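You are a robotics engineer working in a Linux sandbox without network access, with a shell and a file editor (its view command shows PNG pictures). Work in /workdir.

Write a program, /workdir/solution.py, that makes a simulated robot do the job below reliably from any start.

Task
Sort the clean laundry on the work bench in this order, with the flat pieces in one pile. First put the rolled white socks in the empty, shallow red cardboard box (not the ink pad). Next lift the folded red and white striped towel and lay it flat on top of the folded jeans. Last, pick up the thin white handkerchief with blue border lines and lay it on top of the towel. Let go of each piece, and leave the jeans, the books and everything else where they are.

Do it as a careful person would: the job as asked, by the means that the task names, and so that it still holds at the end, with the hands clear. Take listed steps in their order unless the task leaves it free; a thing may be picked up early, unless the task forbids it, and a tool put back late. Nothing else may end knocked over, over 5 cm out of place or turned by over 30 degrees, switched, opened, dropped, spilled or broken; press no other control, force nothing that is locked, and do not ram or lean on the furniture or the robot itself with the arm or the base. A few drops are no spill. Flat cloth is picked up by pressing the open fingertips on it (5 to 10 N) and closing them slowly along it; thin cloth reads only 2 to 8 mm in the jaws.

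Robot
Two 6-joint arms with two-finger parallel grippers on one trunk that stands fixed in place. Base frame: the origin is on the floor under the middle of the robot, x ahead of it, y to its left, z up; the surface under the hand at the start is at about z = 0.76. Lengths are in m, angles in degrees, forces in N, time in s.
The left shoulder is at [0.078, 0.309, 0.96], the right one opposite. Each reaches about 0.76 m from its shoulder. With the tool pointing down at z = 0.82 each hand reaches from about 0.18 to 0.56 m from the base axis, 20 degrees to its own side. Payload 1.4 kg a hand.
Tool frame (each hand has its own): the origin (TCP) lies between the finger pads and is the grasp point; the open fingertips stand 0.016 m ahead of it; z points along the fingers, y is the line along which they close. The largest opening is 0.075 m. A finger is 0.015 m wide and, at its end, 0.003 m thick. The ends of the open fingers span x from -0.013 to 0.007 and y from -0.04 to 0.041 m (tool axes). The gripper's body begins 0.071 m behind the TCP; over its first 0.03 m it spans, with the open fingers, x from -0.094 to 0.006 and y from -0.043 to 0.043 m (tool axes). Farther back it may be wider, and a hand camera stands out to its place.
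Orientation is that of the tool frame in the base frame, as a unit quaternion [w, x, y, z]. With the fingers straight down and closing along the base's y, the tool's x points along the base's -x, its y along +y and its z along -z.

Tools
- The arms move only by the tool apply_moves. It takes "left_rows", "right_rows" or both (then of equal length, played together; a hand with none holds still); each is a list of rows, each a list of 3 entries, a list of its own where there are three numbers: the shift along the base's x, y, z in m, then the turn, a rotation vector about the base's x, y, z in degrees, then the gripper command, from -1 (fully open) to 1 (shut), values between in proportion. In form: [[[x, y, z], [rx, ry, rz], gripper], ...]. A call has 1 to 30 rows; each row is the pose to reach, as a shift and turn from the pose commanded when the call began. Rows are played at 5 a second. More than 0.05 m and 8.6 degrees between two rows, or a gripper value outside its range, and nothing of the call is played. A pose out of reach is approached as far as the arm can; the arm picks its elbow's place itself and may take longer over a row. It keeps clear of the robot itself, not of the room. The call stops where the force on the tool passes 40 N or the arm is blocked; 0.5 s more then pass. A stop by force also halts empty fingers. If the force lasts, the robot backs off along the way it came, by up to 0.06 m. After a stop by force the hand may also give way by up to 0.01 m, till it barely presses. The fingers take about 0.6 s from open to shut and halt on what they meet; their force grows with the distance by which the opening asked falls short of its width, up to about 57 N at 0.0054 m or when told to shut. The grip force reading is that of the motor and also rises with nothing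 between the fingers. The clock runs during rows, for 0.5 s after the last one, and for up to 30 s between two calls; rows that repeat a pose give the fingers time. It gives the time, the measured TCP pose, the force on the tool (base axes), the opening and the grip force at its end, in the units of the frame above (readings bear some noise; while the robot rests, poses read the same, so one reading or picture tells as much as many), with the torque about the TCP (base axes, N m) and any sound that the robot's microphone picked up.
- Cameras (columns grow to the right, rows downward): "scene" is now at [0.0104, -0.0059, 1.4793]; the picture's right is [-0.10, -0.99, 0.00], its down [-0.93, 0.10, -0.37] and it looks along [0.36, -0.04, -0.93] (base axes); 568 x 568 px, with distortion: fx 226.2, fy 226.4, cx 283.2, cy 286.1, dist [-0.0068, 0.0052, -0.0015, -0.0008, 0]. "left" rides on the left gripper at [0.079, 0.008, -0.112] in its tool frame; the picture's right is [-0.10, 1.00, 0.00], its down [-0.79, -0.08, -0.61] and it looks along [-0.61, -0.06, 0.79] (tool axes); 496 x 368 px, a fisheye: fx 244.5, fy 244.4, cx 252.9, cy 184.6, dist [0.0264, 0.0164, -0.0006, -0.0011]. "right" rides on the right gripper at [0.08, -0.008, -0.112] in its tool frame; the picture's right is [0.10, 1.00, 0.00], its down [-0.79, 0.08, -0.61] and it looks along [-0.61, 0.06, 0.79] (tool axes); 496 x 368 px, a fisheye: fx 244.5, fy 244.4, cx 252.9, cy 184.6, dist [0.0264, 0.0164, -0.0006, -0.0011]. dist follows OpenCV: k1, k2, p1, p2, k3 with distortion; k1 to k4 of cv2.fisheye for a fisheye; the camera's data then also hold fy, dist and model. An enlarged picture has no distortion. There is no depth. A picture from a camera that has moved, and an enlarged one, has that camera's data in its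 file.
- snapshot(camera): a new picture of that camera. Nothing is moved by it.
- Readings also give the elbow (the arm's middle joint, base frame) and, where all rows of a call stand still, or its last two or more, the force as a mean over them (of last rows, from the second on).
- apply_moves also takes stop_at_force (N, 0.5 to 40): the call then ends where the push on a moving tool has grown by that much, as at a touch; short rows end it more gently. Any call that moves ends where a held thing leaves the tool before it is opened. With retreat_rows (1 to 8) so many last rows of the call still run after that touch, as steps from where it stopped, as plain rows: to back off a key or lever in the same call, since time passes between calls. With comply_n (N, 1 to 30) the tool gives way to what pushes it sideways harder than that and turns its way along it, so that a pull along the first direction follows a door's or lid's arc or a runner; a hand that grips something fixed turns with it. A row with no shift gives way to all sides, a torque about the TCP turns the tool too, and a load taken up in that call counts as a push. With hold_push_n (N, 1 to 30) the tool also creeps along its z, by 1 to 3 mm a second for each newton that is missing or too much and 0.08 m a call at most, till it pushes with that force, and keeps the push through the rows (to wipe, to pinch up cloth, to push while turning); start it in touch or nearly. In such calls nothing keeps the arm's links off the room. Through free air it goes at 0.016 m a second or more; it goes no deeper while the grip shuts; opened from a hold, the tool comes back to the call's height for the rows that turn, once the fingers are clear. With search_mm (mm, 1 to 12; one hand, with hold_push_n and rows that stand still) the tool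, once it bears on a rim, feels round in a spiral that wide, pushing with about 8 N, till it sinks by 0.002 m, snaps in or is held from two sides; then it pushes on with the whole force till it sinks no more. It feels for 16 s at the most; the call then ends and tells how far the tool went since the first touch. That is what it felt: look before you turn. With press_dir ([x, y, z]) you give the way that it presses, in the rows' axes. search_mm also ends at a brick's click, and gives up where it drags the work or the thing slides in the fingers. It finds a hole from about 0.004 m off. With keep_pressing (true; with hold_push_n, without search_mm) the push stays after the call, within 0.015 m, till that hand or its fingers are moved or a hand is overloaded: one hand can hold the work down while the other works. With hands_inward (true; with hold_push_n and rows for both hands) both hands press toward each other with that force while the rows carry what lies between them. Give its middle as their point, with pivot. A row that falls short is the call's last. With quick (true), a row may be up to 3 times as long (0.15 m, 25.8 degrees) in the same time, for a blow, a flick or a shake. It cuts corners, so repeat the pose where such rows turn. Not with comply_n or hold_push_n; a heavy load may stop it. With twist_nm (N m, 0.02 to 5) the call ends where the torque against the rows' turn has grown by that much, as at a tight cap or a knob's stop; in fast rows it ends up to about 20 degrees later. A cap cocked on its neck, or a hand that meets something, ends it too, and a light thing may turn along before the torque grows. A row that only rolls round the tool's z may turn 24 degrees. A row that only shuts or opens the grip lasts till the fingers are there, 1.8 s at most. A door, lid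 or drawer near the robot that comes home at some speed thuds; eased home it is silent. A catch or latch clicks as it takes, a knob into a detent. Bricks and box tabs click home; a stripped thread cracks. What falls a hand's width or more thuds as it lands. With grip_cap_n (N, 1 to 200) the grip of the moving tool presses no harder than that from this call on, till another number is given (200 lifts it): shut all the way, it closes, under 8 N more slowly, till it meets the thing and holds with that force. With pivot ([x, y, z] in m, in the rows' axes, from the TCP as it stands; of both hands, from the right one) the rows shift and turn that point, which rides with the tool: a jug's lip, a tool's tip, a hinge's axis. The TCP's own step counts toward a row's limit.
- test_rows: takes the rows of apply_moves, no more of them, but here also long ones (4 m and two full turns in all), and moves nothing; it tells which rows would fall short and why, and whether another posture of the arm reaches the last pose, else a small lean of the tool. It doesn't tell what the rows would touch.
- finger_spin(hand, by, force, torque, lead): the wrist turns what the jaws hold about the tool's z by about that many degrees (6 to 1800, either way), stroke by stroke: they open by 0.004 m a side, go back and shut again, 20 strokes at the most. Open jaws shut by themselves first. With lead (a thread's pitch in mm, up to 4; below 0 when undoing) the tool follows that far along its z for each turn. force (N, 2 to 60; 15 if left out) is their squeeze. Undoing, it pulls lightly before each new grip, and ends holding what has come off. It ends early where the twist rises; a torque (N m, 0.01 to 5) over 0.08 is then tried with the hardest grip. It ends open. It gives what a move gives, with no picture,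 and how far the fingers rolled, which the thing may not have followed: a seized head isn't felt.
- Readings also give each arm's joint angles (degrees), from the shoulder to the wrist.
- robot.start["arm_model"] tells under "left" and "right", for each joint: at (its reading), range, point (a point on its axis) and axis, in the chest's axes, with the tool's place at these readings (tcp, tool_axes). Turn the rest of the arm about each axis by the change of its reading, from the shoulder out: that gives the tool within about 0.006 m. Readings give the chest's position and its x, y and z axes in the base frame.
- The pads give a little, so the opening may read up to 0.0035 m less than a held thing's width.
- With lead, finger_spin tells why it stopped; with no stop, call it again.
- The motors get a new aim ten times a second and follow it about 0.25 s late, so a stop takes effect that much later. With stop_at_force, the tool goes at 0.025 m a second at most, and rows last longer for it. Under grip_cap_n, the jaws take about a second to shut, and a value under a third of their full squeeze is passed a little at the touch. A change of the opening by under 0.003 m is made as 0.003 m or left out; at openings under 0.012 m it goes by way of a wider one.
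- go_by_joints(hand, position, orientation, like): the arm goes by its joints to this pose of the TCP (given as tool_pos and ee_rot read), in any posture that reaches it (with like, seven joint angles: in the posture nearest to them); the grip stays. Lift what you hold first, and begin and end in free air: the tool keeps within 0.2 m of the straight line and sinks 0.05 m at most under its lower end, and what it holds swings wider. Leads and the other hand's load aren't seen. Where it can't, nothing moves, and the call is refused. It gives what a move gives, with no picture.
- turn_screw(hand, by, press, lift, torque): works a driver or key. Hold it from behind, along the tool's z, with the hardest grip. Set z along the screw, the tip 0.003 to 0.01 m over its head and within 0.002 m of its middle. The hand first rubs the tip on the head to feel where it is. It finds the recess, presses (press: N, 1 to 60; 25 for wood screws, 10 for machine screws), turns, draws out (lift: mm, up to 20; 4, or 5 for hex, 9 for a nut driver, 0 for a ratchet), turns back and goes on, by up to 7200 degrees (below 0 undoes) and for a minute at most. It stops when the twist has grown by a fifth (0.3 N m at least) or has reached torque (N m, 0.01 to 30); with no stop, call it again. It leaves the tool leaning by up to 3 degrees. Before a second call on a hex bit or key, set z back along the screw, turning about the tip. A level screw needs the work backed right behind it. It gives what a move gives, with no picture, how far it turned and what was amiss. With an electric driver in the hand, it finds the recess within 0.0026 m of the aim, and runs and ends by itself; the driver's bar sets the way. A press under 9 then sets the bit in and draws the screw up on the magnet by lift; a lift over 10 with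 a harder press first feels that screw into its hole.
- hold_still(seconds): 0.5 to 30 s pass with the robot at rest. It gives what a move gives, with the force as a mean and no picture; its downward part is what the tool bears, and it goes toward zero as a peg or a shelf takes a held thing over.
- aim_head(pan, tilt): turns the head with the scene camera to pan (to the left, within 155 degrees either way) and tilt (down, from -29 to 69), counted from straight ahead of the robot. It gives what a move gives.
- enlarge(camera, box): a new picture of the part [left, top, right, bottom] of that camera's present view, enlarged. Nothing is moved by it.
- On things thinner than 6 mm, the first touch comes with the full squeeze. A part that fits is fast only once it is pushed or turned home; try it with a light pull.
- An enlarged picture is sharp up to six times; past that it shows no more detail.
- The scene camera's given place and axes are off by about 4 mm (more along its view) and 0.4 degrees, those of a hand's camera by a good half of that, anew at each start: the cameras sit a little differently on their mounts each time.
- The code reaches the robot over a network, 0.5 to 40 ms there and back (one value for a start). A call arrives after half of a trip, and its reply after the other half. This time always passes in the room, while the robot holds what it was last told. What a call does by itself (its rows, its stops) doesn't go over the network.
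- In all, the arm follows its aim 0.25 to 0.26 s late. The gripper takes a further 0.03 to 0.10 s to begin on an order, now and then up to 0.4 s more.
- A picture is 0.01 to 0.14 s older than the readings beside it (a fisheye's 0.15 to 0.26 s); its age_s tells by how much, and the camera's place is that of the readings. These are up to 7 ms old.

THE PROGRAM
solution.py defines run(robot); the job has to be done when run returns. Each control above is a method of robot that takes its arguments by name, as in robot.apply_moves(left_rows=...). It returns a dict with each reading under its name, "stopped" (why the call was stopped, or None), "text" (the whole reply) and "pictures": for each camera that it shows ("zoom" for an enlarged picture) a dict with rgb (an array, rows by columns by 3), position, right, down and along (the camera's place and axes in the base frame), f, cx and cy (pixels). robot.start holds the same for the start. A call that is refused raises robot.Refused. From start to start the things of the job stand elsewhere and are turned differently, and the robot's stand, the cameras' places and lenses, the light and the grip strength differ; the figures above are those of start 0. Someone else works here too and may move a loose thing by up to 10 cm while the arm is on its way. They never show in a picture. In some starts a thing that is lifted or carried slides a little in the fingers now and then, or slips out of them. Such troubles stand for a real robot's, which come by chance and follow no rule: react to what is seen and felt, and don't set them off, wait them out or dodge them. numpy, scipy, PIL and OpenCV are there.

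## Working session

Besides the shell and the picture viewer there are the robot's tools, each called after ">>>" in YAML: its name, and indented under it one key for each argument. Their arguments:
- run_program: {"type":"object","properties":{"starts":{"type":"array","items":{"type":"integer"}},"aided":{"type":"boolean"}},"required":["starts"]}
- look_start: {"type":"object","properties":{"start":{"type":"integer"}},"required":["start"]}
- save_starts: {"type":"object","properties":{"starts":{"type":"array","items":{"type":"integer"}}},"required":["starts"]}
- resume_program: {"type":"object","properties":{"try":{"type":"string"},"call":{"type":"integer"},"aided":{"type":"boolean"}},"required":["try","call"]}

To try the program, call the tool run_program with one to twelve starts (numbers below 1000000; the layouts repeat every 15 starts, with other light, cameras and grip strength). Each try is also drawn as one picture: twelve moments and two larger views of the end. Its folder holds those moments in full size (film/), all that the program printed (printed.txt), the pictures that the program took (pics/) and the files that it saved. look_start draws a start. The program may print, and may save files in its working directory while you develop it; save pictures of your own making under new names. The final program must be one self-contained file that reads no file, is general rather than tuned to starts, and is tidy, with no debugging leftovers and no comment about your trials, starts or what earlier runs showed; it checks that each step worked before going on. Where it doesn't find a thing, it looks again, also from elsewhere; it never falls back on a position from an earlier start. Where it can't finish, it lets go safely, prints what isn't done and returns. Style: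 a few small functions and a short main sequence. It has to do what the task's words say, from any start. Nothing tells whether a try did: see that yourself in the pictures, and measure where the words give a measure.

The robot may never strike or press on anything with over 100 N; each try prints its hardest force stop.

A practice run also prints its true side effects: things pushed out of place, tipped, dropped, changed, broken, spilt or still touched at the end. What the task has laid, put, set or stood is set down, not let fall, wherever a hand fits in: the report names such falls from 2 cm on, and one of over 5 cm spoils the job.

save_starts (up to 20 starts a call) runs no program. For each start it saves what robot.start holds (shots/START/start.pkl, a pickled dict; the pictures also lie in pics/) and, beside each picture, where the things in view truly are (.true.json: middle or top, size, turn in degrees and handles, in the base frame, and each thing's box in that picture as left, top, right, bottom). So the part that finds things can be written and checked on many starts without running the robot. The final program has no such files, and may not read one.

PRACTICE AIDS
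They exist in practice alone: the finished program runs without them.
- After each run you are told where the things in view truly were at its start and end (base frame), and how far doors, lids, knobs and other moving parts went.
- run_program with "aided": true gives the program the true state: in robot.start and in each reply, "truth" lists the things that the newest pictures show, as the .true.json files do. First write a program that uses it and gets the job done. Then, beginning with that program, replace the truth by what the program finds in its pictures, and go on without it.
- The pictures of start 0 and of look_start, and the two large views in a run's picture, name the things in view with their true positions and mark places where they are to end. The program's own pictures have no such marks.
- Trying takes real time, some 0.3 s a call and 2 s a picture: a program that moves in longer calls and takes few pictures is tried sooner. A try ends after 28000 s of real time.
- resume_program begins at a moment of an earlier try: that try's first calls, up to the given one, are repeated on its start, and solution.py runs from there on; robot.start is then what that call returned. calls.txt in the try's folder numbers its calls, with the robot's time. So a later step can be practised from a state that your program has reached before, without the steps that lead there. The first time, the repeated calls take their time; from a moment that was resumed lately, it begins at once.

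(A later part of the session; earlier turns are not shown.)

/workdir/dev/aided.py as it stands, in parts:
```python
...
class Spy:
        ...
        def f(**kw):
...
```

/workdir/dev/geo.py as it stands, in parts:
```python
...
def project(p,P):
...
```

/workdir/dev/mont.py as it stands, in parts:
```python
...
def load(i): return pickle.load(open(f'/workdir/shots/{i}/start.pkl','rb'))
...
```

View /workdir/dev/t.png

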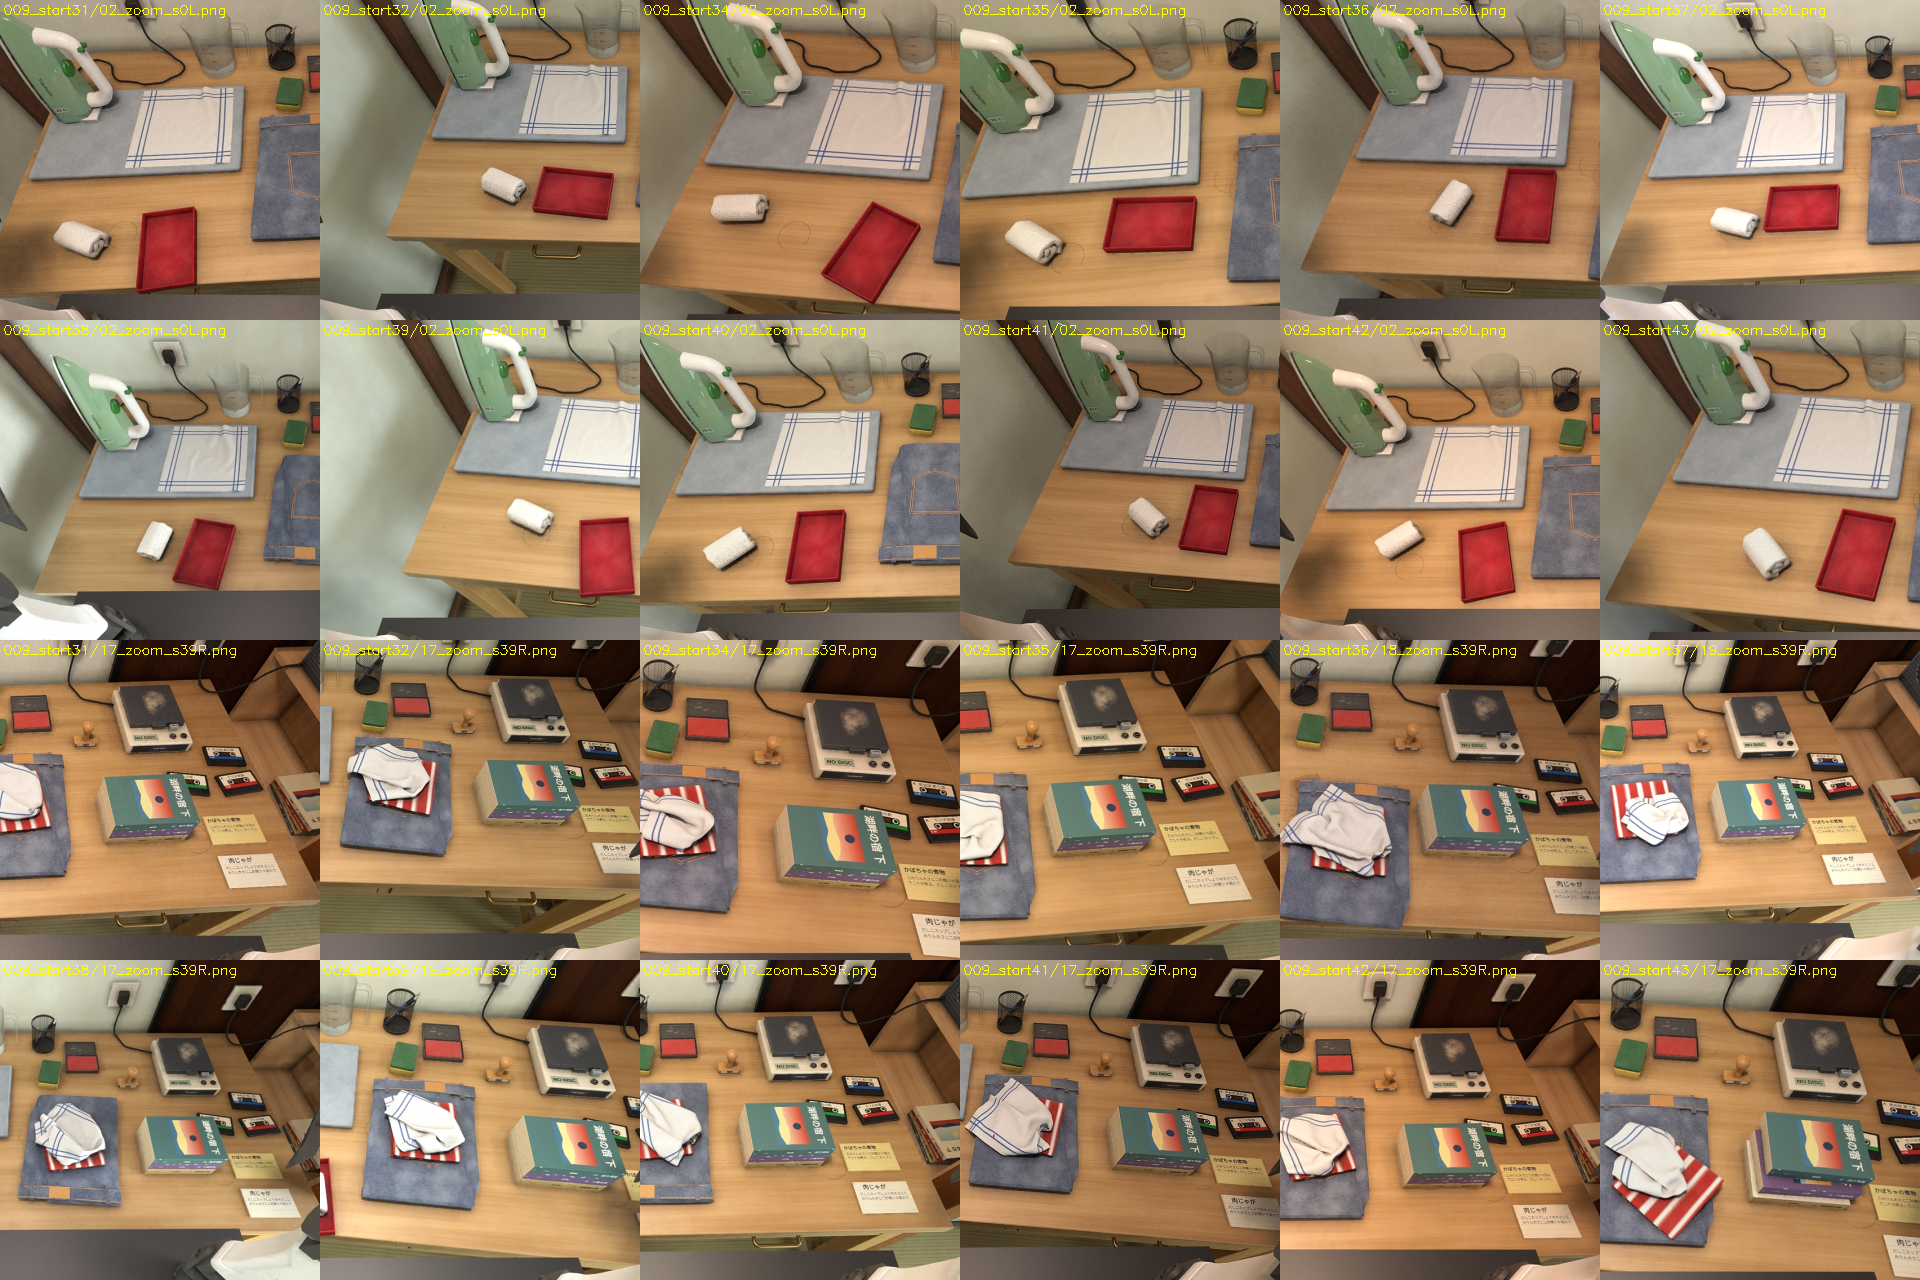

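```bash
cd /workdir/dev; ls; cat arm.py; cat steps.py
```

```text
aided.py
arm.py
clear.py
e1.py
e2.py
e3.py
e4.py
e5.py
e6.py
geo.py
h.png
h0.png
h14.png
h4.png
lib.py
m0.png
m1.png
m2.png
m3.png
mk.sh
mont.py
r1.py
s1.py
s2.py
s3.py
steps.py
t.png
t1.py
t2.py
t3.py
tab.py
tile.py
import time
from collections import namedtuple

import cv2
import numpy as np
from scipy.spatial.transform import Rotation

# Heights above the floor (m).
BENCH, BOARD, JEANS_TOP, BOOKS_TOP = 0.76, 0.778, 0.792, 0.85
TOWEL_THICK, TOWEL_HALF, SOCKS_RADIUS, HANKIE_HALF = 0.017, 0.08, 0.03, 0.125
TIP = 0.016  # the fingertips stand this far ahead of the TCP
OPEN, SHUT = -1.0, 1.0
UP = np.array([0.0, 0.0, 1.0])

Thing = namedtuple("Thing", "centre yaw size")


class Setback(Exception):
    """An attempt has to be given up; the step may be tried again."""


def heading(yaw):
    return np.array([np.cos(np.radians(yaw)), np.sin(np.radians(yaw)), 0.0])


def bearing(v):
    return np.degrees(np.arctan2(v[1], v[0]))


def nearest(yaw, to, period):
    """The angle nearest to `to` that equals `yaw` modulo `period`."""
    return to + (yaw - to + period / 2) % period - period / 2


def at_height(p, z):
    return np.array([p[0], p[1], z])


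def attitude(yaw, pitch=0.0, roll=0.0):
    """Fingers down, pitched toward the heading `yaw`, then rolled about their own axis."""
    return Rotation.from_euler("ZYZ", [yaw, 180 - pitch, roll], degrees=True)


class Arm:
    def __init__(self, robot, side):
        self.robot, self.side, self.grip = robot, side, OPEN
        self.sign = 1 if side == "left" else -1
        self.shoulder = np.array([0.06, 0.3 * self.sign, 0.96])
        self.read(robot.start)

    def read(self, reply):
        w, x, y, z = reply[self.side + "_ee_rot"]
        self.rot = Rotation.from_quat([x, y, z, w])
        self.pos = np.array(reply[self.side + "_tool_pos"])
        self.width = reply[self.side + "_grip_width"]

    def row(self, pos, rot, grip, part=1.0):
        turn = (rot * self.rot.inv()).as_rotvec(degrees=True)
        return [((pos - self.pos) * part).tolist(), (turn * part).tolist(),
                float(self.grip + (grip - self.grip) * part)]

    def go(self, pos=None, rot=None, grip=None, step=0.035, rows=1, **options):
        """Move in a straight line to a pose; returns why it stopped early, or None."""
        pos = self.pos if pos is None else np.asarray(pos, float)
        rot = self.rot if rot is None else rot
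        grip = self.grip if grip is None else grip
        turn = np.degrees((rot * self.rot.inv()).magnitude())
        n = min(30, int(np.ceil(max(rows, np.linalg.norm(pos - self.pos) / step, turn / 7))))
        path = [self.row(pos, rot, grip, k / n) for k in range(1, n + 1)]
        reply = self.robot.apply_moves(**{self.side + "_rows": path}, **options)
        self.grip = grip
        self.read(reply)
        return reply["stopped"]

    def settle(self, pos, rot, **options):
        """Go to a pose and take up what the soft joints fall short by."""
        self.go(pos, rot, **options)
        if np.linalg.norm(pos - self.pos) > 0.003:
            self.go(pos, rot)

    def reaches(self, poses):
        rows = [self.row(pos, rot, self.grip) for pos, rot in poses]
        reply = self.robot.test_rows(**{self.side + "_rows": rows})
        return not any("fall short" in key for key in reply)

    def radial(self, p):
        return bearing(p - self.shoulder)

    def from_above(self, tip, yaw):
        """The most upright pose with level fingertips at `tip` that leaves the elbow bent."""
        span = np.linalg.norm((tip - self.shoulder)[:2])
        for pitch in range(max(10, int((tip[2] - 0.93) * 280)), 85):
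            s, c = np.sin(np.radians(pitch)), np.cos(np.radians(pitch))
            if np.hypot(span - 0.02 - 0.24 * s + 0.044 * c, tip[2] - 0.96 + 0.24 * c + 0.044 * s) < 0.5:
                break
        rot = attitude(yaw, pitch)
        return tip - rot.apply(UP * TIP), rot

    def park(self):
        """Rise and swing out to the side, clear of the head camera's view."""
        if self.pos[2] < 0.95:
            self.go(at_height(self.pos, 0.98))
        self.go([0.22, 0.5 * self.sign, 1.02], attitude(35 * self.sign, 12), OPEN, step=0.045, grip_cap_n=200)


def socks_into_box(arm, eyes, socks, box):
    for height in (0.13, 0.08, 0.08, 0.08):
        rot = attitude(nearest(socks.yaw, arm.radial(socks.centre), 180))
        arm.settle(socks.centre + UP * height, rot, grip=OPEN)
        seen = eyes.socks_below(arm, socks)
        moved, socks = np.linalg.norm(seen.centre - socks.centre), seen
        if height < 0.1 and moved < 0.012:
            break
    rot = attitude(nearest(socks.yaw, arm.radial(socks.centre), 180))
    arm.settle(socks.centre + UP * 0.055, rot)
    arm.settle(socks.centre, rot, step=0.015)
    arm.go(grip=SHUT, rows=6, grip_cap_n=25)
    held = arm.pos[2] - BENCH
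    arm.go(arm.pos + UP * 0.06, step=0.02)
    if arm.width < 0.03:
        raise Setback("the socks are not in the hand")
    for _ in range(3):
        rot = attitude(nearest(box.yaw, arm.radial(box.centre), 180))
        arm.settle(at_height(box.centre, BENCH + held + 0.06), rot, step=0.03)
        seen = eyes.box_below(arm, box)
        moved, box = np.linalg.norm(seen.centre - box.centre), seen
        if moved < 0.02:
            break
    arm.settle(at_height(box.centre, BENCH + held + 0.002), rot, step=0.012)
    arm.go(grip=-0.9, rows=5)
    arm.go(arm.pos + UP * 0.1, step=0.025)


def towel_onto_jeans(left, right, eyes, towel, jeans):
    ahead, across = heading(towel.yaw), heading(towel.yaw + 90)
    tip = towel.centre - ahead * (0.082 - 0.015) + across * 0.036
    if np.linalg.norm((tip - left.shoulder)[:2]) < 0.745:
        arm, yaw, turns = left, towel.yaw - 82, (-80, -72, -64, -56)
        arm.go([0.42, 0.05, 1.0], attitude(-45, 65, 45))
    else:
        tip = towel.centre - ahead * (0.082 - 0.019)
        arm, yaw, turns = right, right.radial(tip) + 55, (22, 30, 38, 14)
        arm.go([0.36, -0.45, 1.0], attitude(10, 55, 45))
    rot = attitude(yaw, 75, 90)
    along = rot.apply(UP)
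    grasp = tip - along * TIP
    arm.settle(grasp + UP * 0.04, rot, grip=SHUT)
    grasp = grasp + eyes.fingertip_error(arm, towel)
    back = heading(yaw) * (0.07 if arm is left else 0.045)
    arm.go(grasp - back + UP * 0.04, rot)
    arm.settle(grasp - back, rot, grip=-0.8, rows=4)
    arm.settle(grasp, rot, step=0.015)
    eyes.note('in', grasp)
    arm.go(grip=SHUT, rows=6)
    eyes.note('shut', grasp)
    arm.go(arm.pos + UP * 0.06, step=0.015)
    eyes.note('up', grasp)
    if arm.width < 0.004:
        raise Setback("the towel is not in the hand")
    offset = Rotation.from_euler("z", -yaw, degrees=True).apply(at_height(towel.centre - tip + along * TIP, 0))
    for forward, dip, turn in [(f, d, t) for f in (0, 0.015, 0.03) for d in (33, 40) for t in turns]:
        down = attitude(jeans.yaw + turn, 90 - dip, 90)
        place = jeans.centre + heading(jeans.yaw) * forward - Rotation.from_euler("z", jeans.yaw + turn, degrees=True).apply(offset)
        place[2] = JEANS_TOP + 0.02
        out = place - down.apply(UP) * 0.05
        if arm.reaches([(place + UP * 0.1, down), (place, down), (out, down), (place - heading(0) * 0.01, down)]):
            break
    eyes.note(f'plan {forward} {dip} {turn}', None)
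    arm.go(at_height(place, arm.pos[2]), attitude(jeans.yaw + turn, 70, 90), step=0.025)
    eyes.note('over', place)
    arm.go(place + UP * 0.09, down, step=0.02)
    arm.go(place + UP * 0.075, down)
    eyes.note('low', place)
    arm.go(place, down, step=0.008, grip_cap_n=5)
    eyes.note('down', place)
    arm.go(grip=0.0, rows=4)
    arm.go(out, down, step=0.008)
    eyes.note('out', place)
    arm.go(at_height(arm.pos, 1.0), attitude(jeans.yaw + turn / 2, 50, 45))
    return arm


def press_down(arm, depth=0.022):
    """Go down until the hand lags its command by `depth`, which gives a push of about 8 N."""
    lag = 0.0
    while depth - lag > 0.003 and arm.pos[2] > BENCH:
        before, down = arm.pos[2], depth - lag
        arm.go(arm.pos - UP * down, step=0.006)
        lag += down - (before - arm.pos[2])


def hankie_onto_towel(arm, eyes, hankie, towel):
    if hankie.size > 0.85:
        edge = nearest(hankie.yaw, arm.radial(hankie.centre) - 90, 90)
        pinch = hankie.centre + heading(edge) * (HANKIE_HALF - 0.058)
    else:
        edge, pinch = arm.radial(hankie.centre) - 90, hankie.centre
    arm.go(*arm.from_above(pinch + UP * 0.12, edge + 90), OPEN)
    arm.settle(*arm.from_above(pinch + UP * 0.025, edge + 90))
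    press_down(arm)
    for _ in range(3):
        if not arm.go(grip=SHUT, rows=10):
            break
    yaw = arm.radial(towel.centre)
    way, top = heading(yaw - 90), at_height(towel.centre, JEANS_TOP + TOWEL_THICK)
    path = [(pinch + UP * 0.08, edge + 90), (pinch + [-0.03, -0.03, 0.22], edge + 90)]
    path += [(top + way * along + UP * height, yaw) for along, height in eyes.lay_path()]
    for tip, turn in path:
        arm.go(*arm.from_above(tip, turn), step=0.018)
        if arm.width < 0.0006:
            raise Setback("the handkerchief is not in the hand")
    arm.go(grip=OPEN, rows=5)
    arm.go(*arm.from_above(tip + UP * 0.12, yaw), step=0.02)
```

```bash
cd /workdir/dev; cat aided.py; cat geo.py; cat tile.py; ls ../runs; ls ../runs/009_start31; ls ../shots
```

```text
import pickle
def log(*a):
    with open('log.txt','a') as f: f.write(' '.join(str(x) for x in a)+'\n')
np.set_printoptions(precision=3,suppress=True,linewidth=200)
class Spy:
    def __init__(s,r): s._r=r; s.start=r.start; s.Refused=r.Refused; s.T={}; s.n=0; s.tag=''; s.state=None
    def __getattr__(s,name):
        def f(**kw):
            r=getattr(s._r,name)(**kw)
            extra=[ln[:200] for ln in r['text'].split('\n') if 'joints allow' not in ln and not ln.startswith(('clock','left_','right_','chest','head'))]
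            if name=='apply_moves':
                h='left' if 'left_rows' in kw else 'right'; rows=kw[h+'_rows']
                log(f"t={r['clock']:.1f} {h[0]} n={len(rows)} d={np.array(rows[-1][0])} g={rows[-1][2]:.1f} -> {np.array(r[h+'_tool_pos'])} F{r[h+'_ft_force']} w={r[h+'_grip_width']} q{[int(x) for x in r[h+'_joint angles']]}",*['\n    ! '+e for e in extra])
            elif name=='test_rows': log('   test',extra)
            if r.get('pictures') and name in('snapshot','enlarge'):
                for k,p in r['pictures'].items():
                    s.n+=1; nm=f'{s.n:02d}_{k}_{s.tag}'; cv2.imwrite(nm+'.png',p['rgb'][...,::-1]); q={a:b for a,b in p.items() if a!='rgb'}; q['truth']=r.get('truth'); q['state']=getattr(s,'state',None); pickle.dump(q,open(nm+'.pkl','wb'))
                for t in r.get('truth') or []:
                    if t['name']=='red box': t=dict(t,centre=t['top'])
                    if t['name'] in ('rolled socks','red box','folded jeans','folded tea towel','handkerchief'):
                        o=s.T.get(t['name']); s.T[t['name']]=t
                        if o is None or np.linalg.norm(np.subtract(o['centre'],t['centre']))>.002: log('      TRUE',nm,t['name'],t['centre'],t.get('yaw',''),t.get('tilt',''),t.get('lies_open',''))
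            if name=='apply_moves': s.state={k:v for k,v in r.items() if k.startswith(('left_','right_'))}
            return r
        return f
class Eyes:
    def __init__(s,robot): s.r=robot
    def survey(s,tag):
        s.r.tag=tag
        if not hasattr(s,'cam'): s.cam=s.r.snapshot(camera='scene')['pictures']['scene']
        s.zoom([.5,.36,.78],118,tag+'L'); s.zoom([.5,-.36,.78],118,tag+'R')
    def zoom(s,P,half,tag):
        p=s.cam; d=np.array(P)-p['position']; u=p['f']*(d@p['right'])/(d@p['along'])+p['cx']; v=p['f']*(d@p['down'])/(d@p['along'])+p['cy']
        s.r.tag=tag; s.r.enlarge(camera='scene',box=[int(u-half),int(v-half),int(u+half),int(v+half)])
    def thing(s,n,dy=0,per=360):
        t=s.r.T[n]; y=t.get('yaw',0)+dy
        if n=='handkerchief': c=np.array(t['own_corners']); y=bearing(c[3]+c[2]-c[0]-c[1])
        return Thing(np.array(t['centre']),nearest(y,0,per),t.get('lies_open'))
    def socks_below(s,arm,socks): s.r.tag='socks'; s.r.snapshot(camera='left'); return s.thing('rolled socks')
    def box_below(s,arm,box): s.r.tag='box'; s.r.snapshot(camera='left'); s.zoom(box.centre,70,'box'); return s.thing('red box',90)
    def fingertip_error(s,arm,towel): s.zoom(arm.pos,47,'tip'); return np.zeros(3)
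    def note(s,tag,P):
        log('   --',tag)
        if tag in ('in','up','down'): s.zoom(P,60,tag)
    def lay_path(s):
        k=int(s.r.start['left_tool_pos'][0]*1e4)%3; log('laypath',k)
        return [[(-.125,.2),(-.1,.15),(-.02,.08),(.067,.012)],[(-.22,.2),(-.16,.12),(-.05,.05),(.067,.012)],[(-.2,.2),(-.1,.13),(.0,.11),(.075,.012)]][k]
def run(robot):
    robot=Spy(robot); left,right=Arm(robot,'left'),Arm(robot,'right'); eyes=Eyes(robot)
    left.park(); right.park(); robot.aim_head(pan=0,tilt=60)
    eyes.survey('s0')
    try: socks_into_box(left,eyes,eyes.thing('rolled socks'),eyes.thing('red box',90))
    except Setback as e: print(e)
    left.park(); eyes.survey('s1')
    try: towel_onto_jeans(left,right,eyes,eyes.thing('folded tea towel',90,180),eyes.thing('folded jeans',90,180))
    except Setback as e: print(e)
    left.park(); right.park(); eyes.survey('s2')
    t=eyes.thing('folded tea towel'); j=eyes.thing('folded jeans'); print('towel-jeans',t.centre-j.centre,robot.T['folded tea towel']['tilt'])
    for k in range(3):
        try: hankie_onto_towel(left,eyes,eyes.thing('handkerchief'),t if t.centre[2]<.83 else j); k=9
        except Setback as e: print(e)
        left.park(); eyes.survey(f's3{k}')
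        if k==9: break
    print('hankie-towel',eyes.thing('handkerchief').centre-eyes.thing('folded tea towel').centre,robot.T['handkerchief']['lies_open'],'path',int(robot.start['left_tool_pos'][0]*1e4)%3)
import pickle, numpy as np, cv2, json
from scipy.spatial.transform import Rotation as Rot
def load(i): return pickle.load(open(f'/workdir/shots/{i}/start.pkl','rb'))
def truth(i):
    T={}
    for c in ['left','right','scene']:
        for t in json.load(open(f'/workdir/shots/{i}/pics/000_{c}.true.json'))['things']: T[t['name']]=t
    return T
def project(p,P):
    P=np.asarray(P,float); d=P-np.asarray(p['position'])
    x,y,z=d@np.asarray(p['right']),d@np.asarray(p['down']),d@np.asarray(p['along'])
    k=p.get('dist'); m=p.get('model')
    if m=='fisheye':
        r=np.hypot(x,y)+1e-12; t=np.arctan2(r,z); td=t*(1+k[0]*t**2+k[1]*t**4+k[2]*t**6+k[3]*t**8)
        a,b=x/r*td,y/r*td
    else:
        a,b=x/z,y/z
        if k is not None:
            r2=a*a+b*b; g=1+k[0]*r2+k[1]*r2**2+k[4]*r2**3
            a,b=a*g+2*k[2]*a*b+k[3]*(r2+2*a*a), b*g+k[2]*(r2+2*b*b)+2*k[3]*a*b
    return np.stack([p['f']*a+p['cx'],p.get('fy',p['f'])*b+p['cy']],-1)
def ray(p,uv):
    uv=np.asarray(uv,float).reshape(-1,1,2)
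    K=np.array([[p['f'],0,p['cx']],[0,p.get('fy',p['f']),p['cy']],[0,0,1]])
    if p.get('model')=='fisheye': n=cv2.fisheye.undistortPoints(uv,K,np.array(p['dist'],float))
    else: n=cv2.undistortPoints(uv,K,np.array(p['dist'],float) if p.get('dist') is not None else None)
    n=n.reshape(-1,2)
    d=n[:,:1]*np.asarray(p['right'])+n[:,1:]*np.asarray(p['down'])+np.asarray(p['along'])
    return d/np.linalg.norm(d,axis=1,keepdims=True)
def hit(p,uv,z):
    d=ray(p,uv); o=np.asarray(p['position']); return o+d*((z-o[2])/d[:,2:])
def fk(m,q,pts=False):
    R=np.eye(3); t=np.zeros(3); P=[]
    for a0,a,p,ax in zip(m['at'],q,m['point'],m['axis']):
        p=np.array(p); P.append(R@p+t+[0,0,.96])
        r=Rot.from_rotvec(np.array(ax)*np.radians(a-a0)).as_matrix()
        t=t+R@(p-r@p); R=R@r
    pos=R@np.array(m['tcp'])+t+[0,0,.96]; Rt=R@np.array(m['tool_axes']).T
    return (pos,Rt,P) if pts else (pos,Rt)
def ik(m,pos,R,q0=None):
    from scipy.optimize import least_squares
    idx=[0,1,3,4,5,6]; lo=np.array(m['range'])[idx,0]; hi=np.array(m['range'])[idx,1]
    q=np.array(q0 if q0 is not None else m['at'],float)
    def f(x):
        q[idx]=x; p,r=fk(m,q); return np.r_[(p-pos)*1000,Rot.from_matrix(r@R.T).as_rotvec()*200]
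    s=least_squares(f,np.clip(q[idx],lo+.1,hi-.1),bounds=(lo,hi)); q[idx]=s.x
    return q.copy(),np.linalg.norm(s.fun)
DOWN=np.diag([-1.,1,-1])
def ori(yaw=0,pitch=0,roll=0):
    return (Rot.from_euler('z',yaw,degrees=True)*Rot.from_euler('y',-pitch,degrees=True)*Rot.from_matrix(DOWN)*Rot.from_euler('z',roll,degrees=True)).as_matrix()
L1=.264; L2=np.hypot(.245,.06); A2=np.degrees(np.arctan2(.06,.245))
def aik(h,pos,R):
    """analytic ik: returns yaw(az), q2,q3,q4,q5dev,q6, j4 point"""
    S=np.array([.06,.3 if h=='left' else -.3,.96])
    W=pos-.166*R[:,2]-.044*R[:,0]; d=W-S; az=np.arctan2(d[1],d[0])
    e=np.array([np.cos(az),np.sin(az),0]); n=np.array([-e[1],e[0],0]); z=R[:,2]
    q5=np.degrees(np.arcsin(z@n)); p4=np.arctan2(-z[2],z@e)   # dip of link 4
    d4=e*np.cos(p4)+np.array([0,0,-np.sin(p4)])
    J=W-.074*d4; r=(J-S)@e-.02; zz=J[2]-S[2]; D=np.hypot(r,zz)
    c=(D*D-L1*L1-L2*L2)/(2*L1*L2)
    if abs(c)>1: return None
    b=np.arccos(c); q2=np.degrees(np.arctan2(r,zz)-np.arctan2(L2*np.sin(b),L1+L2*np.cos(b))); q3=np.degrees(b)+A2
    q4=np.degrees(p4)+90-q2-q3
    ax5=np.cross(n,d4)  # tool x at zero roll
    q6=np.degrees(np.arctan2(np.cross(ax5,R[:,0])@z,ax5@R[:,0]))
    return np.array([np.degrees(az),q2,q3,q4,q5,q6]),J,W
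def margin(q):
    return min(q[1]+88,118-q[1],q[2]-2,175-q[2],88-abs(q[3]),88-abs(q[4]),118-abs(q[5]))
import sys, cv2, numpy as np, glob, os
def tile(files,out,cols=4,w=480):
    ims=[]
    for f in files:
        im=cv2.imread(f); s=min(w/im.shape[1],w/im.shape[0]); im=cv2.resize(im,None,fx=s,fy=s,interpolation=cv2.INTER_AREA if s<1 else cv2.INTER_CUBIC)
        cv2.putText(im,'/'.join(f.split('/')[-2:])[-40:],(3,14),0,.45,(0,255,255),1); ims.append(im)
    rows=[]
    for i in range(0,len(ims),cols):
        r=ims[i:i+cols]; h=max(x.shape[0] for x in r); c=np.zeros((h,w*cols,3),np.uint8)
        for k,x in enumerate(r): c[:x.shape[0],k*w:k*w+x.shape[1]]=x
        rows.append(c)
    cv2.imwrite(out,np.vstack(rows))
if __name__=='__main__':
    tile(sys.argv[3:],'/workdir/dev/t.png',int(sys.argv[1]),int(sys.argv[2]))
002_start0
003_start0
004_start0
005_start3
005_start6
006_start10
006_start2
007_start0
007_start1
007_start10
007_start4
007_start5
007_start6
007_start7
007_start8
008_start15
008_start17
008_start18
008_start24
009_start31
009_start32
009_start34
009_start35
009_start36
009_start37
009_start38
009_start39
009_start40
009_start41
009_start42
009_start43
010_start43
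011_start43
01_scene_s0.pkl
01_scene_s0.png
02_zoom_s0L.pkl
02_zoom_s0L.png
03_zoom_s0R.pkl
03_zoom_s0R.png
04_left_socks.pkl
04_left_socks.png
05_left_socks.pkl
05_left_socks.png
06_left_box.pkl
06_left_box.png
07_zoom_box.pkl
07_zoom_box.png
08_zoom_s1L.pkl
08_zoom_s1L.png
09_zoom_s1R.pkl
09_zoom_s1R.png
10_zoom_tip.pkl
10_zoom_tip.png
11_zoom_in.pkl
11_zoom_in.png
12_zoom_up.pkl
12_zoom_up.png
13_zoom_down.pkl
13_zoom_down.png
14_zoom_s2L.pkl
14_zoom_s2L.png
15_zoom_s2R.pkl
15_zoom_s2R.png
16_zoom_s39L.pkl
16_zoom_s39L.png
17_zoom_s39R.pkl
17_zoom_s39R.png
calls.txt
film.png
log.txt
printed.txt
solution.py
0
1
10
11
12
13
14
15
16
17
18
19
2
3
4
5
6
7
8
9
```

```bash
cd /workdir/dev; cat > ds.py <<'EOF'
import pickle, glob, cv2, numpy as np, os
def pic(f):
    p=pickle.load(open(f[:-4]+'.pkl','rb')); p['rgb']=cv2.imread(f[:-4]+'.png')[...,::-1].copy(); p['file']=f; return p
def pics(run,pat): return [pic(f) for f in sorted(glob.glob(f'{run}/*{pat}*.png')) if os.path.exists(f[:-4]+'.pkl')]
def T(ps):
    d={}
    for p in ps:
        for t in p.get('truth') or []: d[t['name']]=t
    return d
RUNS=sorted(glob.glob('/workdir/runs/009_*'))+['/workdir/runs/008_start15','/workdir/runs/008_start18']
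def sheet(ims,cols,out='/workdir/dev/t.png'):
    h=max(i.shape[0] for i in ims); w=max(i.shape[1] for i in ims); R=(len(ims)+cols-1)//cols
    S=np.zeros((R*h,cols*w,3),np.uint8)
    for k,i in enumerate(ims):
        if i.ndim==2: i=np.dstack([i]*3)
        S[k//cols*h:k//cols*h+i.shape[0],k%cols*w:k%cols*w+i.shape[1]]=i
    cv2.imwrite(out,S[...,::-1])
EOF
cat > p1.py <<'EOF'
from ds import *; from geo import project
def plan(ps,z,res=.002):
    X,Y=np.meshgrid(np.arange(.95,.1,-res),np.arange(.75,-.75,-res),indexing='ij'); P=np.dstack([X,Y,X*0+z])
    out=np.zeros(X.shape+(3,),np.uint8); best=np.zeros(X.shape)
    for p in ps:
        uv=project(p,P).astype(np.float32); m=np.minimum(uv.min(-1),567-uv.max(-1))
        im=cv2.remap(p['rgb'],uv[...,0],uv[...,1],cv2.INTER_LINEAR); out[m>best]=im[m>best]; best=np.maximum(best,m)
    return out
ims=[]
for r in RUNS[:6]:
    ps=pics(r,'zoom_s0'); print(r,[round(p['f']) for p in ps],pics(r,'scene_s0')[0]['f']); ims.append(plan(ps,.78))
sheet(ims,2)
print(ps[0].keys()); print({k:v for k,v in ps[0].items() if k not in('rgb','truth','state')})
for n,t in T(ps).items(): print(t)
EOF
python3 p1.py
```

```text
/workdir/runs/009_start31 [626, 624] 260.4
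/workdir/runs/009_start32 [621, 618] 258.1
/workdir/runs/009_start34 [695, 692] 289.1
/workdir/runs/009_start35 [682, 680] 283.8
/workdir/runs/009_start36 [649, 646] 270.0
/workdir/runs/009_start37 [575, 573] 239.1
dict_keys(['position', 'right', 'down', 'along', 'f', 'cx', 'cy', 'age_s', 'truth', 'state', 'rgb', 'file'])
{'position': array([0.0212, 0.    , 1.4886]), 'right': array([ 0.0014, -1.    ,  0.    ]), 'down': array([-0.8659, -0.0012, -0.5003]), 'along': array([ 5.003e-01,  7.000e-04, -8.659e-01]), 'f': 575.0, 'cx': 527.4, 'cy': 324.2, 'age_s': 0.047, 'file': '/workdir/runs/009_start37/02_zoom_s0L.png'}
{'name': 'rolled socks', 'centre': [0.319, 0.375, 0.79], 'size': [0.085, 0.07, 0.059], 'yaw': 75.0, 'tilt': 0, 'foot_top_z': [0.76, 0.819]}
{'name': 'red box', 'top': [0.365, 0.226, 0.764], 'size': [0.106, 0.164], 'yaw': -178.0}
{'name': 'folded tea towel', 'centre': [0.438, -0.336, 0.858], 'size': [0.158, 0.164, 0.017], 'yaw': -88.0, 'tilt': 0, 'foot_top_z': [0.85, 0.867]}
{'name': 'folded jeans', 'centre': [0.447, -0.058, 0.776], 'size': [0.281, 0.341, 0.031], 'yaw': -87.0, 'tilt': 0, 'foot_top_z': [0.759, 0.792]}
{'name': 'handkerchief', 'centre': [0.607, 0.294, 0.779], 'corners': [[0.737, 0.18, 0.779], [0.726, 0.422, 0.781], [0.477, 0.413, 0.779], [0.49, 0.165, 0.78]], 'top_z': 0.789, 'own_corners': [[0.477, 0.413, 0.779], [0.49, 0.165, 0.78], [0.737, 0.18, 0.779], [0.726, 0.422, 0.781]], 'lies_open': 1.0}
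{'name': 'recipe card', 'centre': [0.417, -0.549, 0.761], 'size': [0.127, 0.076, 0.002], 'yaw': -88.0, 'tilt': 0, 'foot_top_z': [0.76, 0.762]}
{'name': 'book', 'centre': [0.447, -0.327, 0.775], 'size': [0.182, 0.128, 0.03], 'yaw': -88.0, 'tilt': 0, 'foot_top_z': [0.76, 0.79]}
{'name': 'red card box', 'centre': [0.365, 0.226, 0.773], 'size': [0.112, 0.17, 0.026], 'yaw': -178.0, 'tilt': 0, 'foot_top_z': [0.76, 0.786]}
{'name': 'cassette', 'centre': [0.549, -0.603, 0.764], 'size': [0.1, 0.064, 0.009], 'yaw': -80.0, 'tilt': 0, 'foot_top_z': [0.76, 0.769]}
```

View /workdir/dev/t.png

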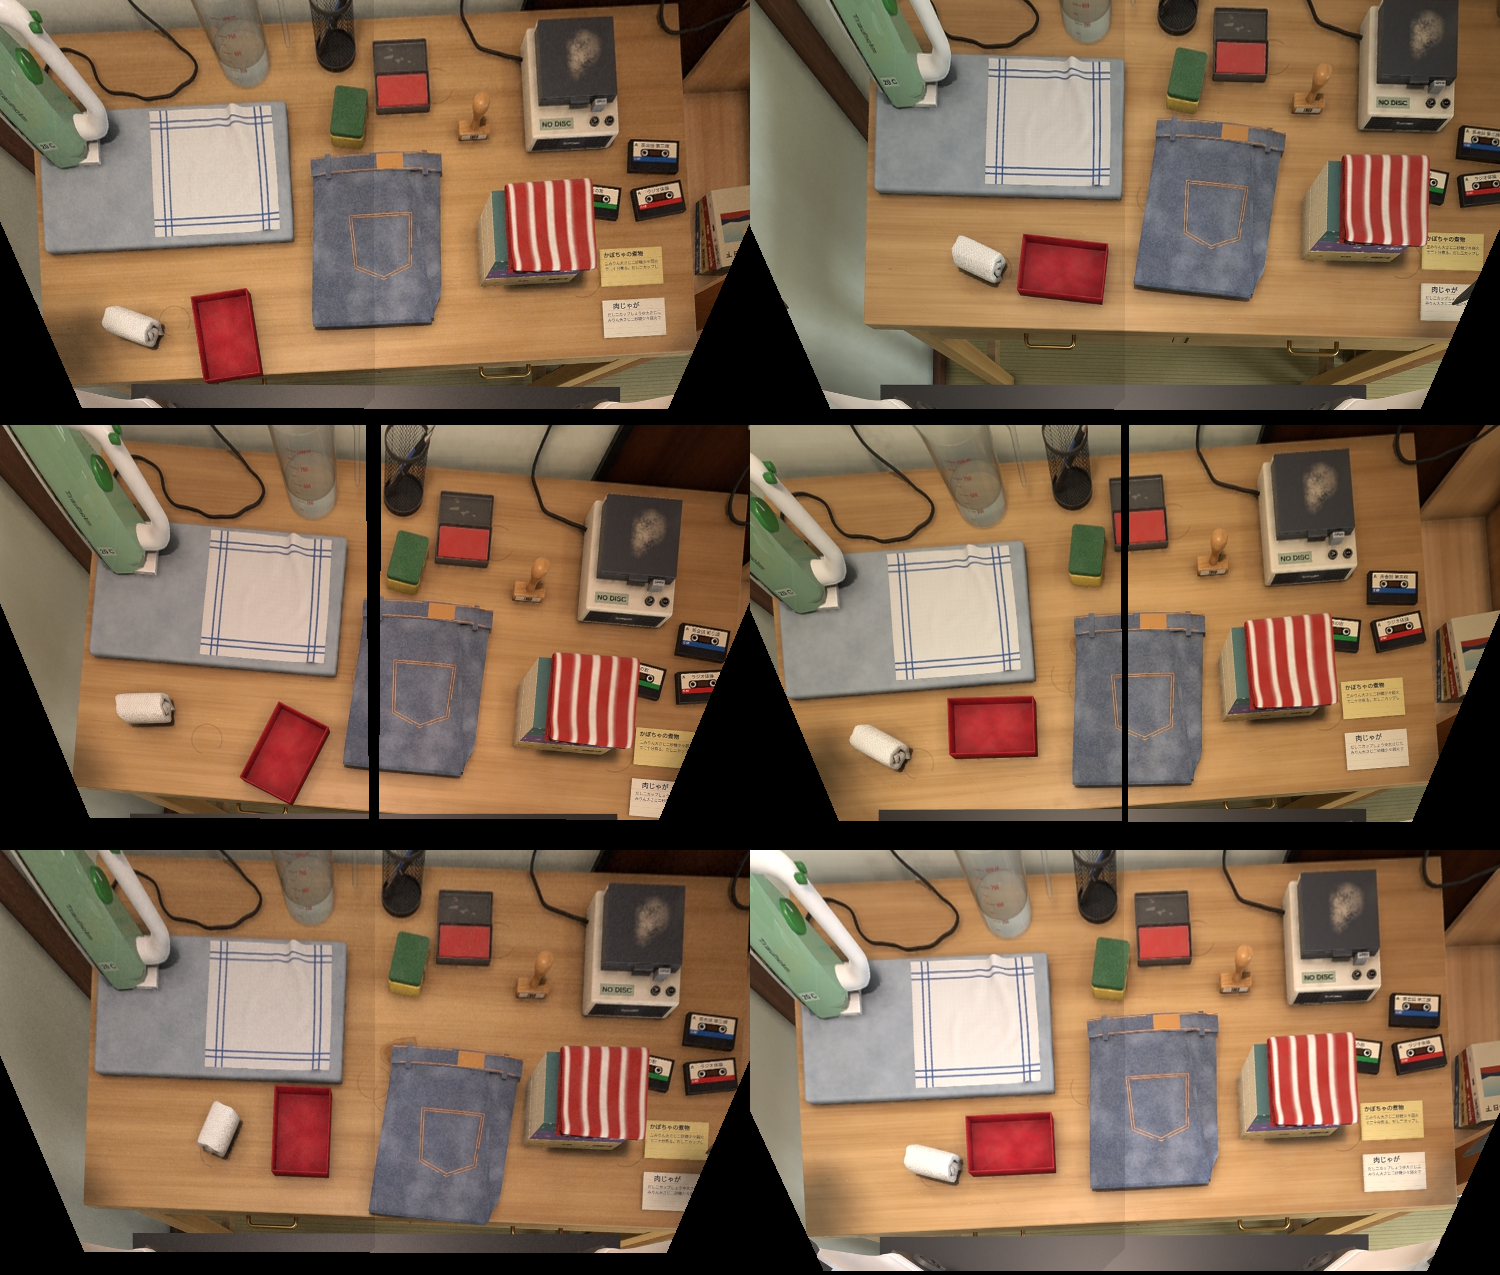

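```bash
cd /workdir/dev; sed -i 's/RUNS\[:6\]/RUNS[6:]/; /^print(ps/d; /^for n,t/d' p1.py; python3 p1.py
```

```text
/workdir/runs/009_start38 [518, 515] 215.1
/workdir/runs/009_start39 [627, 625] 260.9
/workdir/runs/009_start40 [595, 592] 247.4
/workdir/runs/009_start41 [588, 585] 244.4
/workdir/runs/009_start42 [580, 578] 241.5
/workdir/runs/009_start43 [694, 691] 288.7
/workdir/runs/008_start15 [375] 265.1
/workdir/runs/008_start18 [384] 271.5
```

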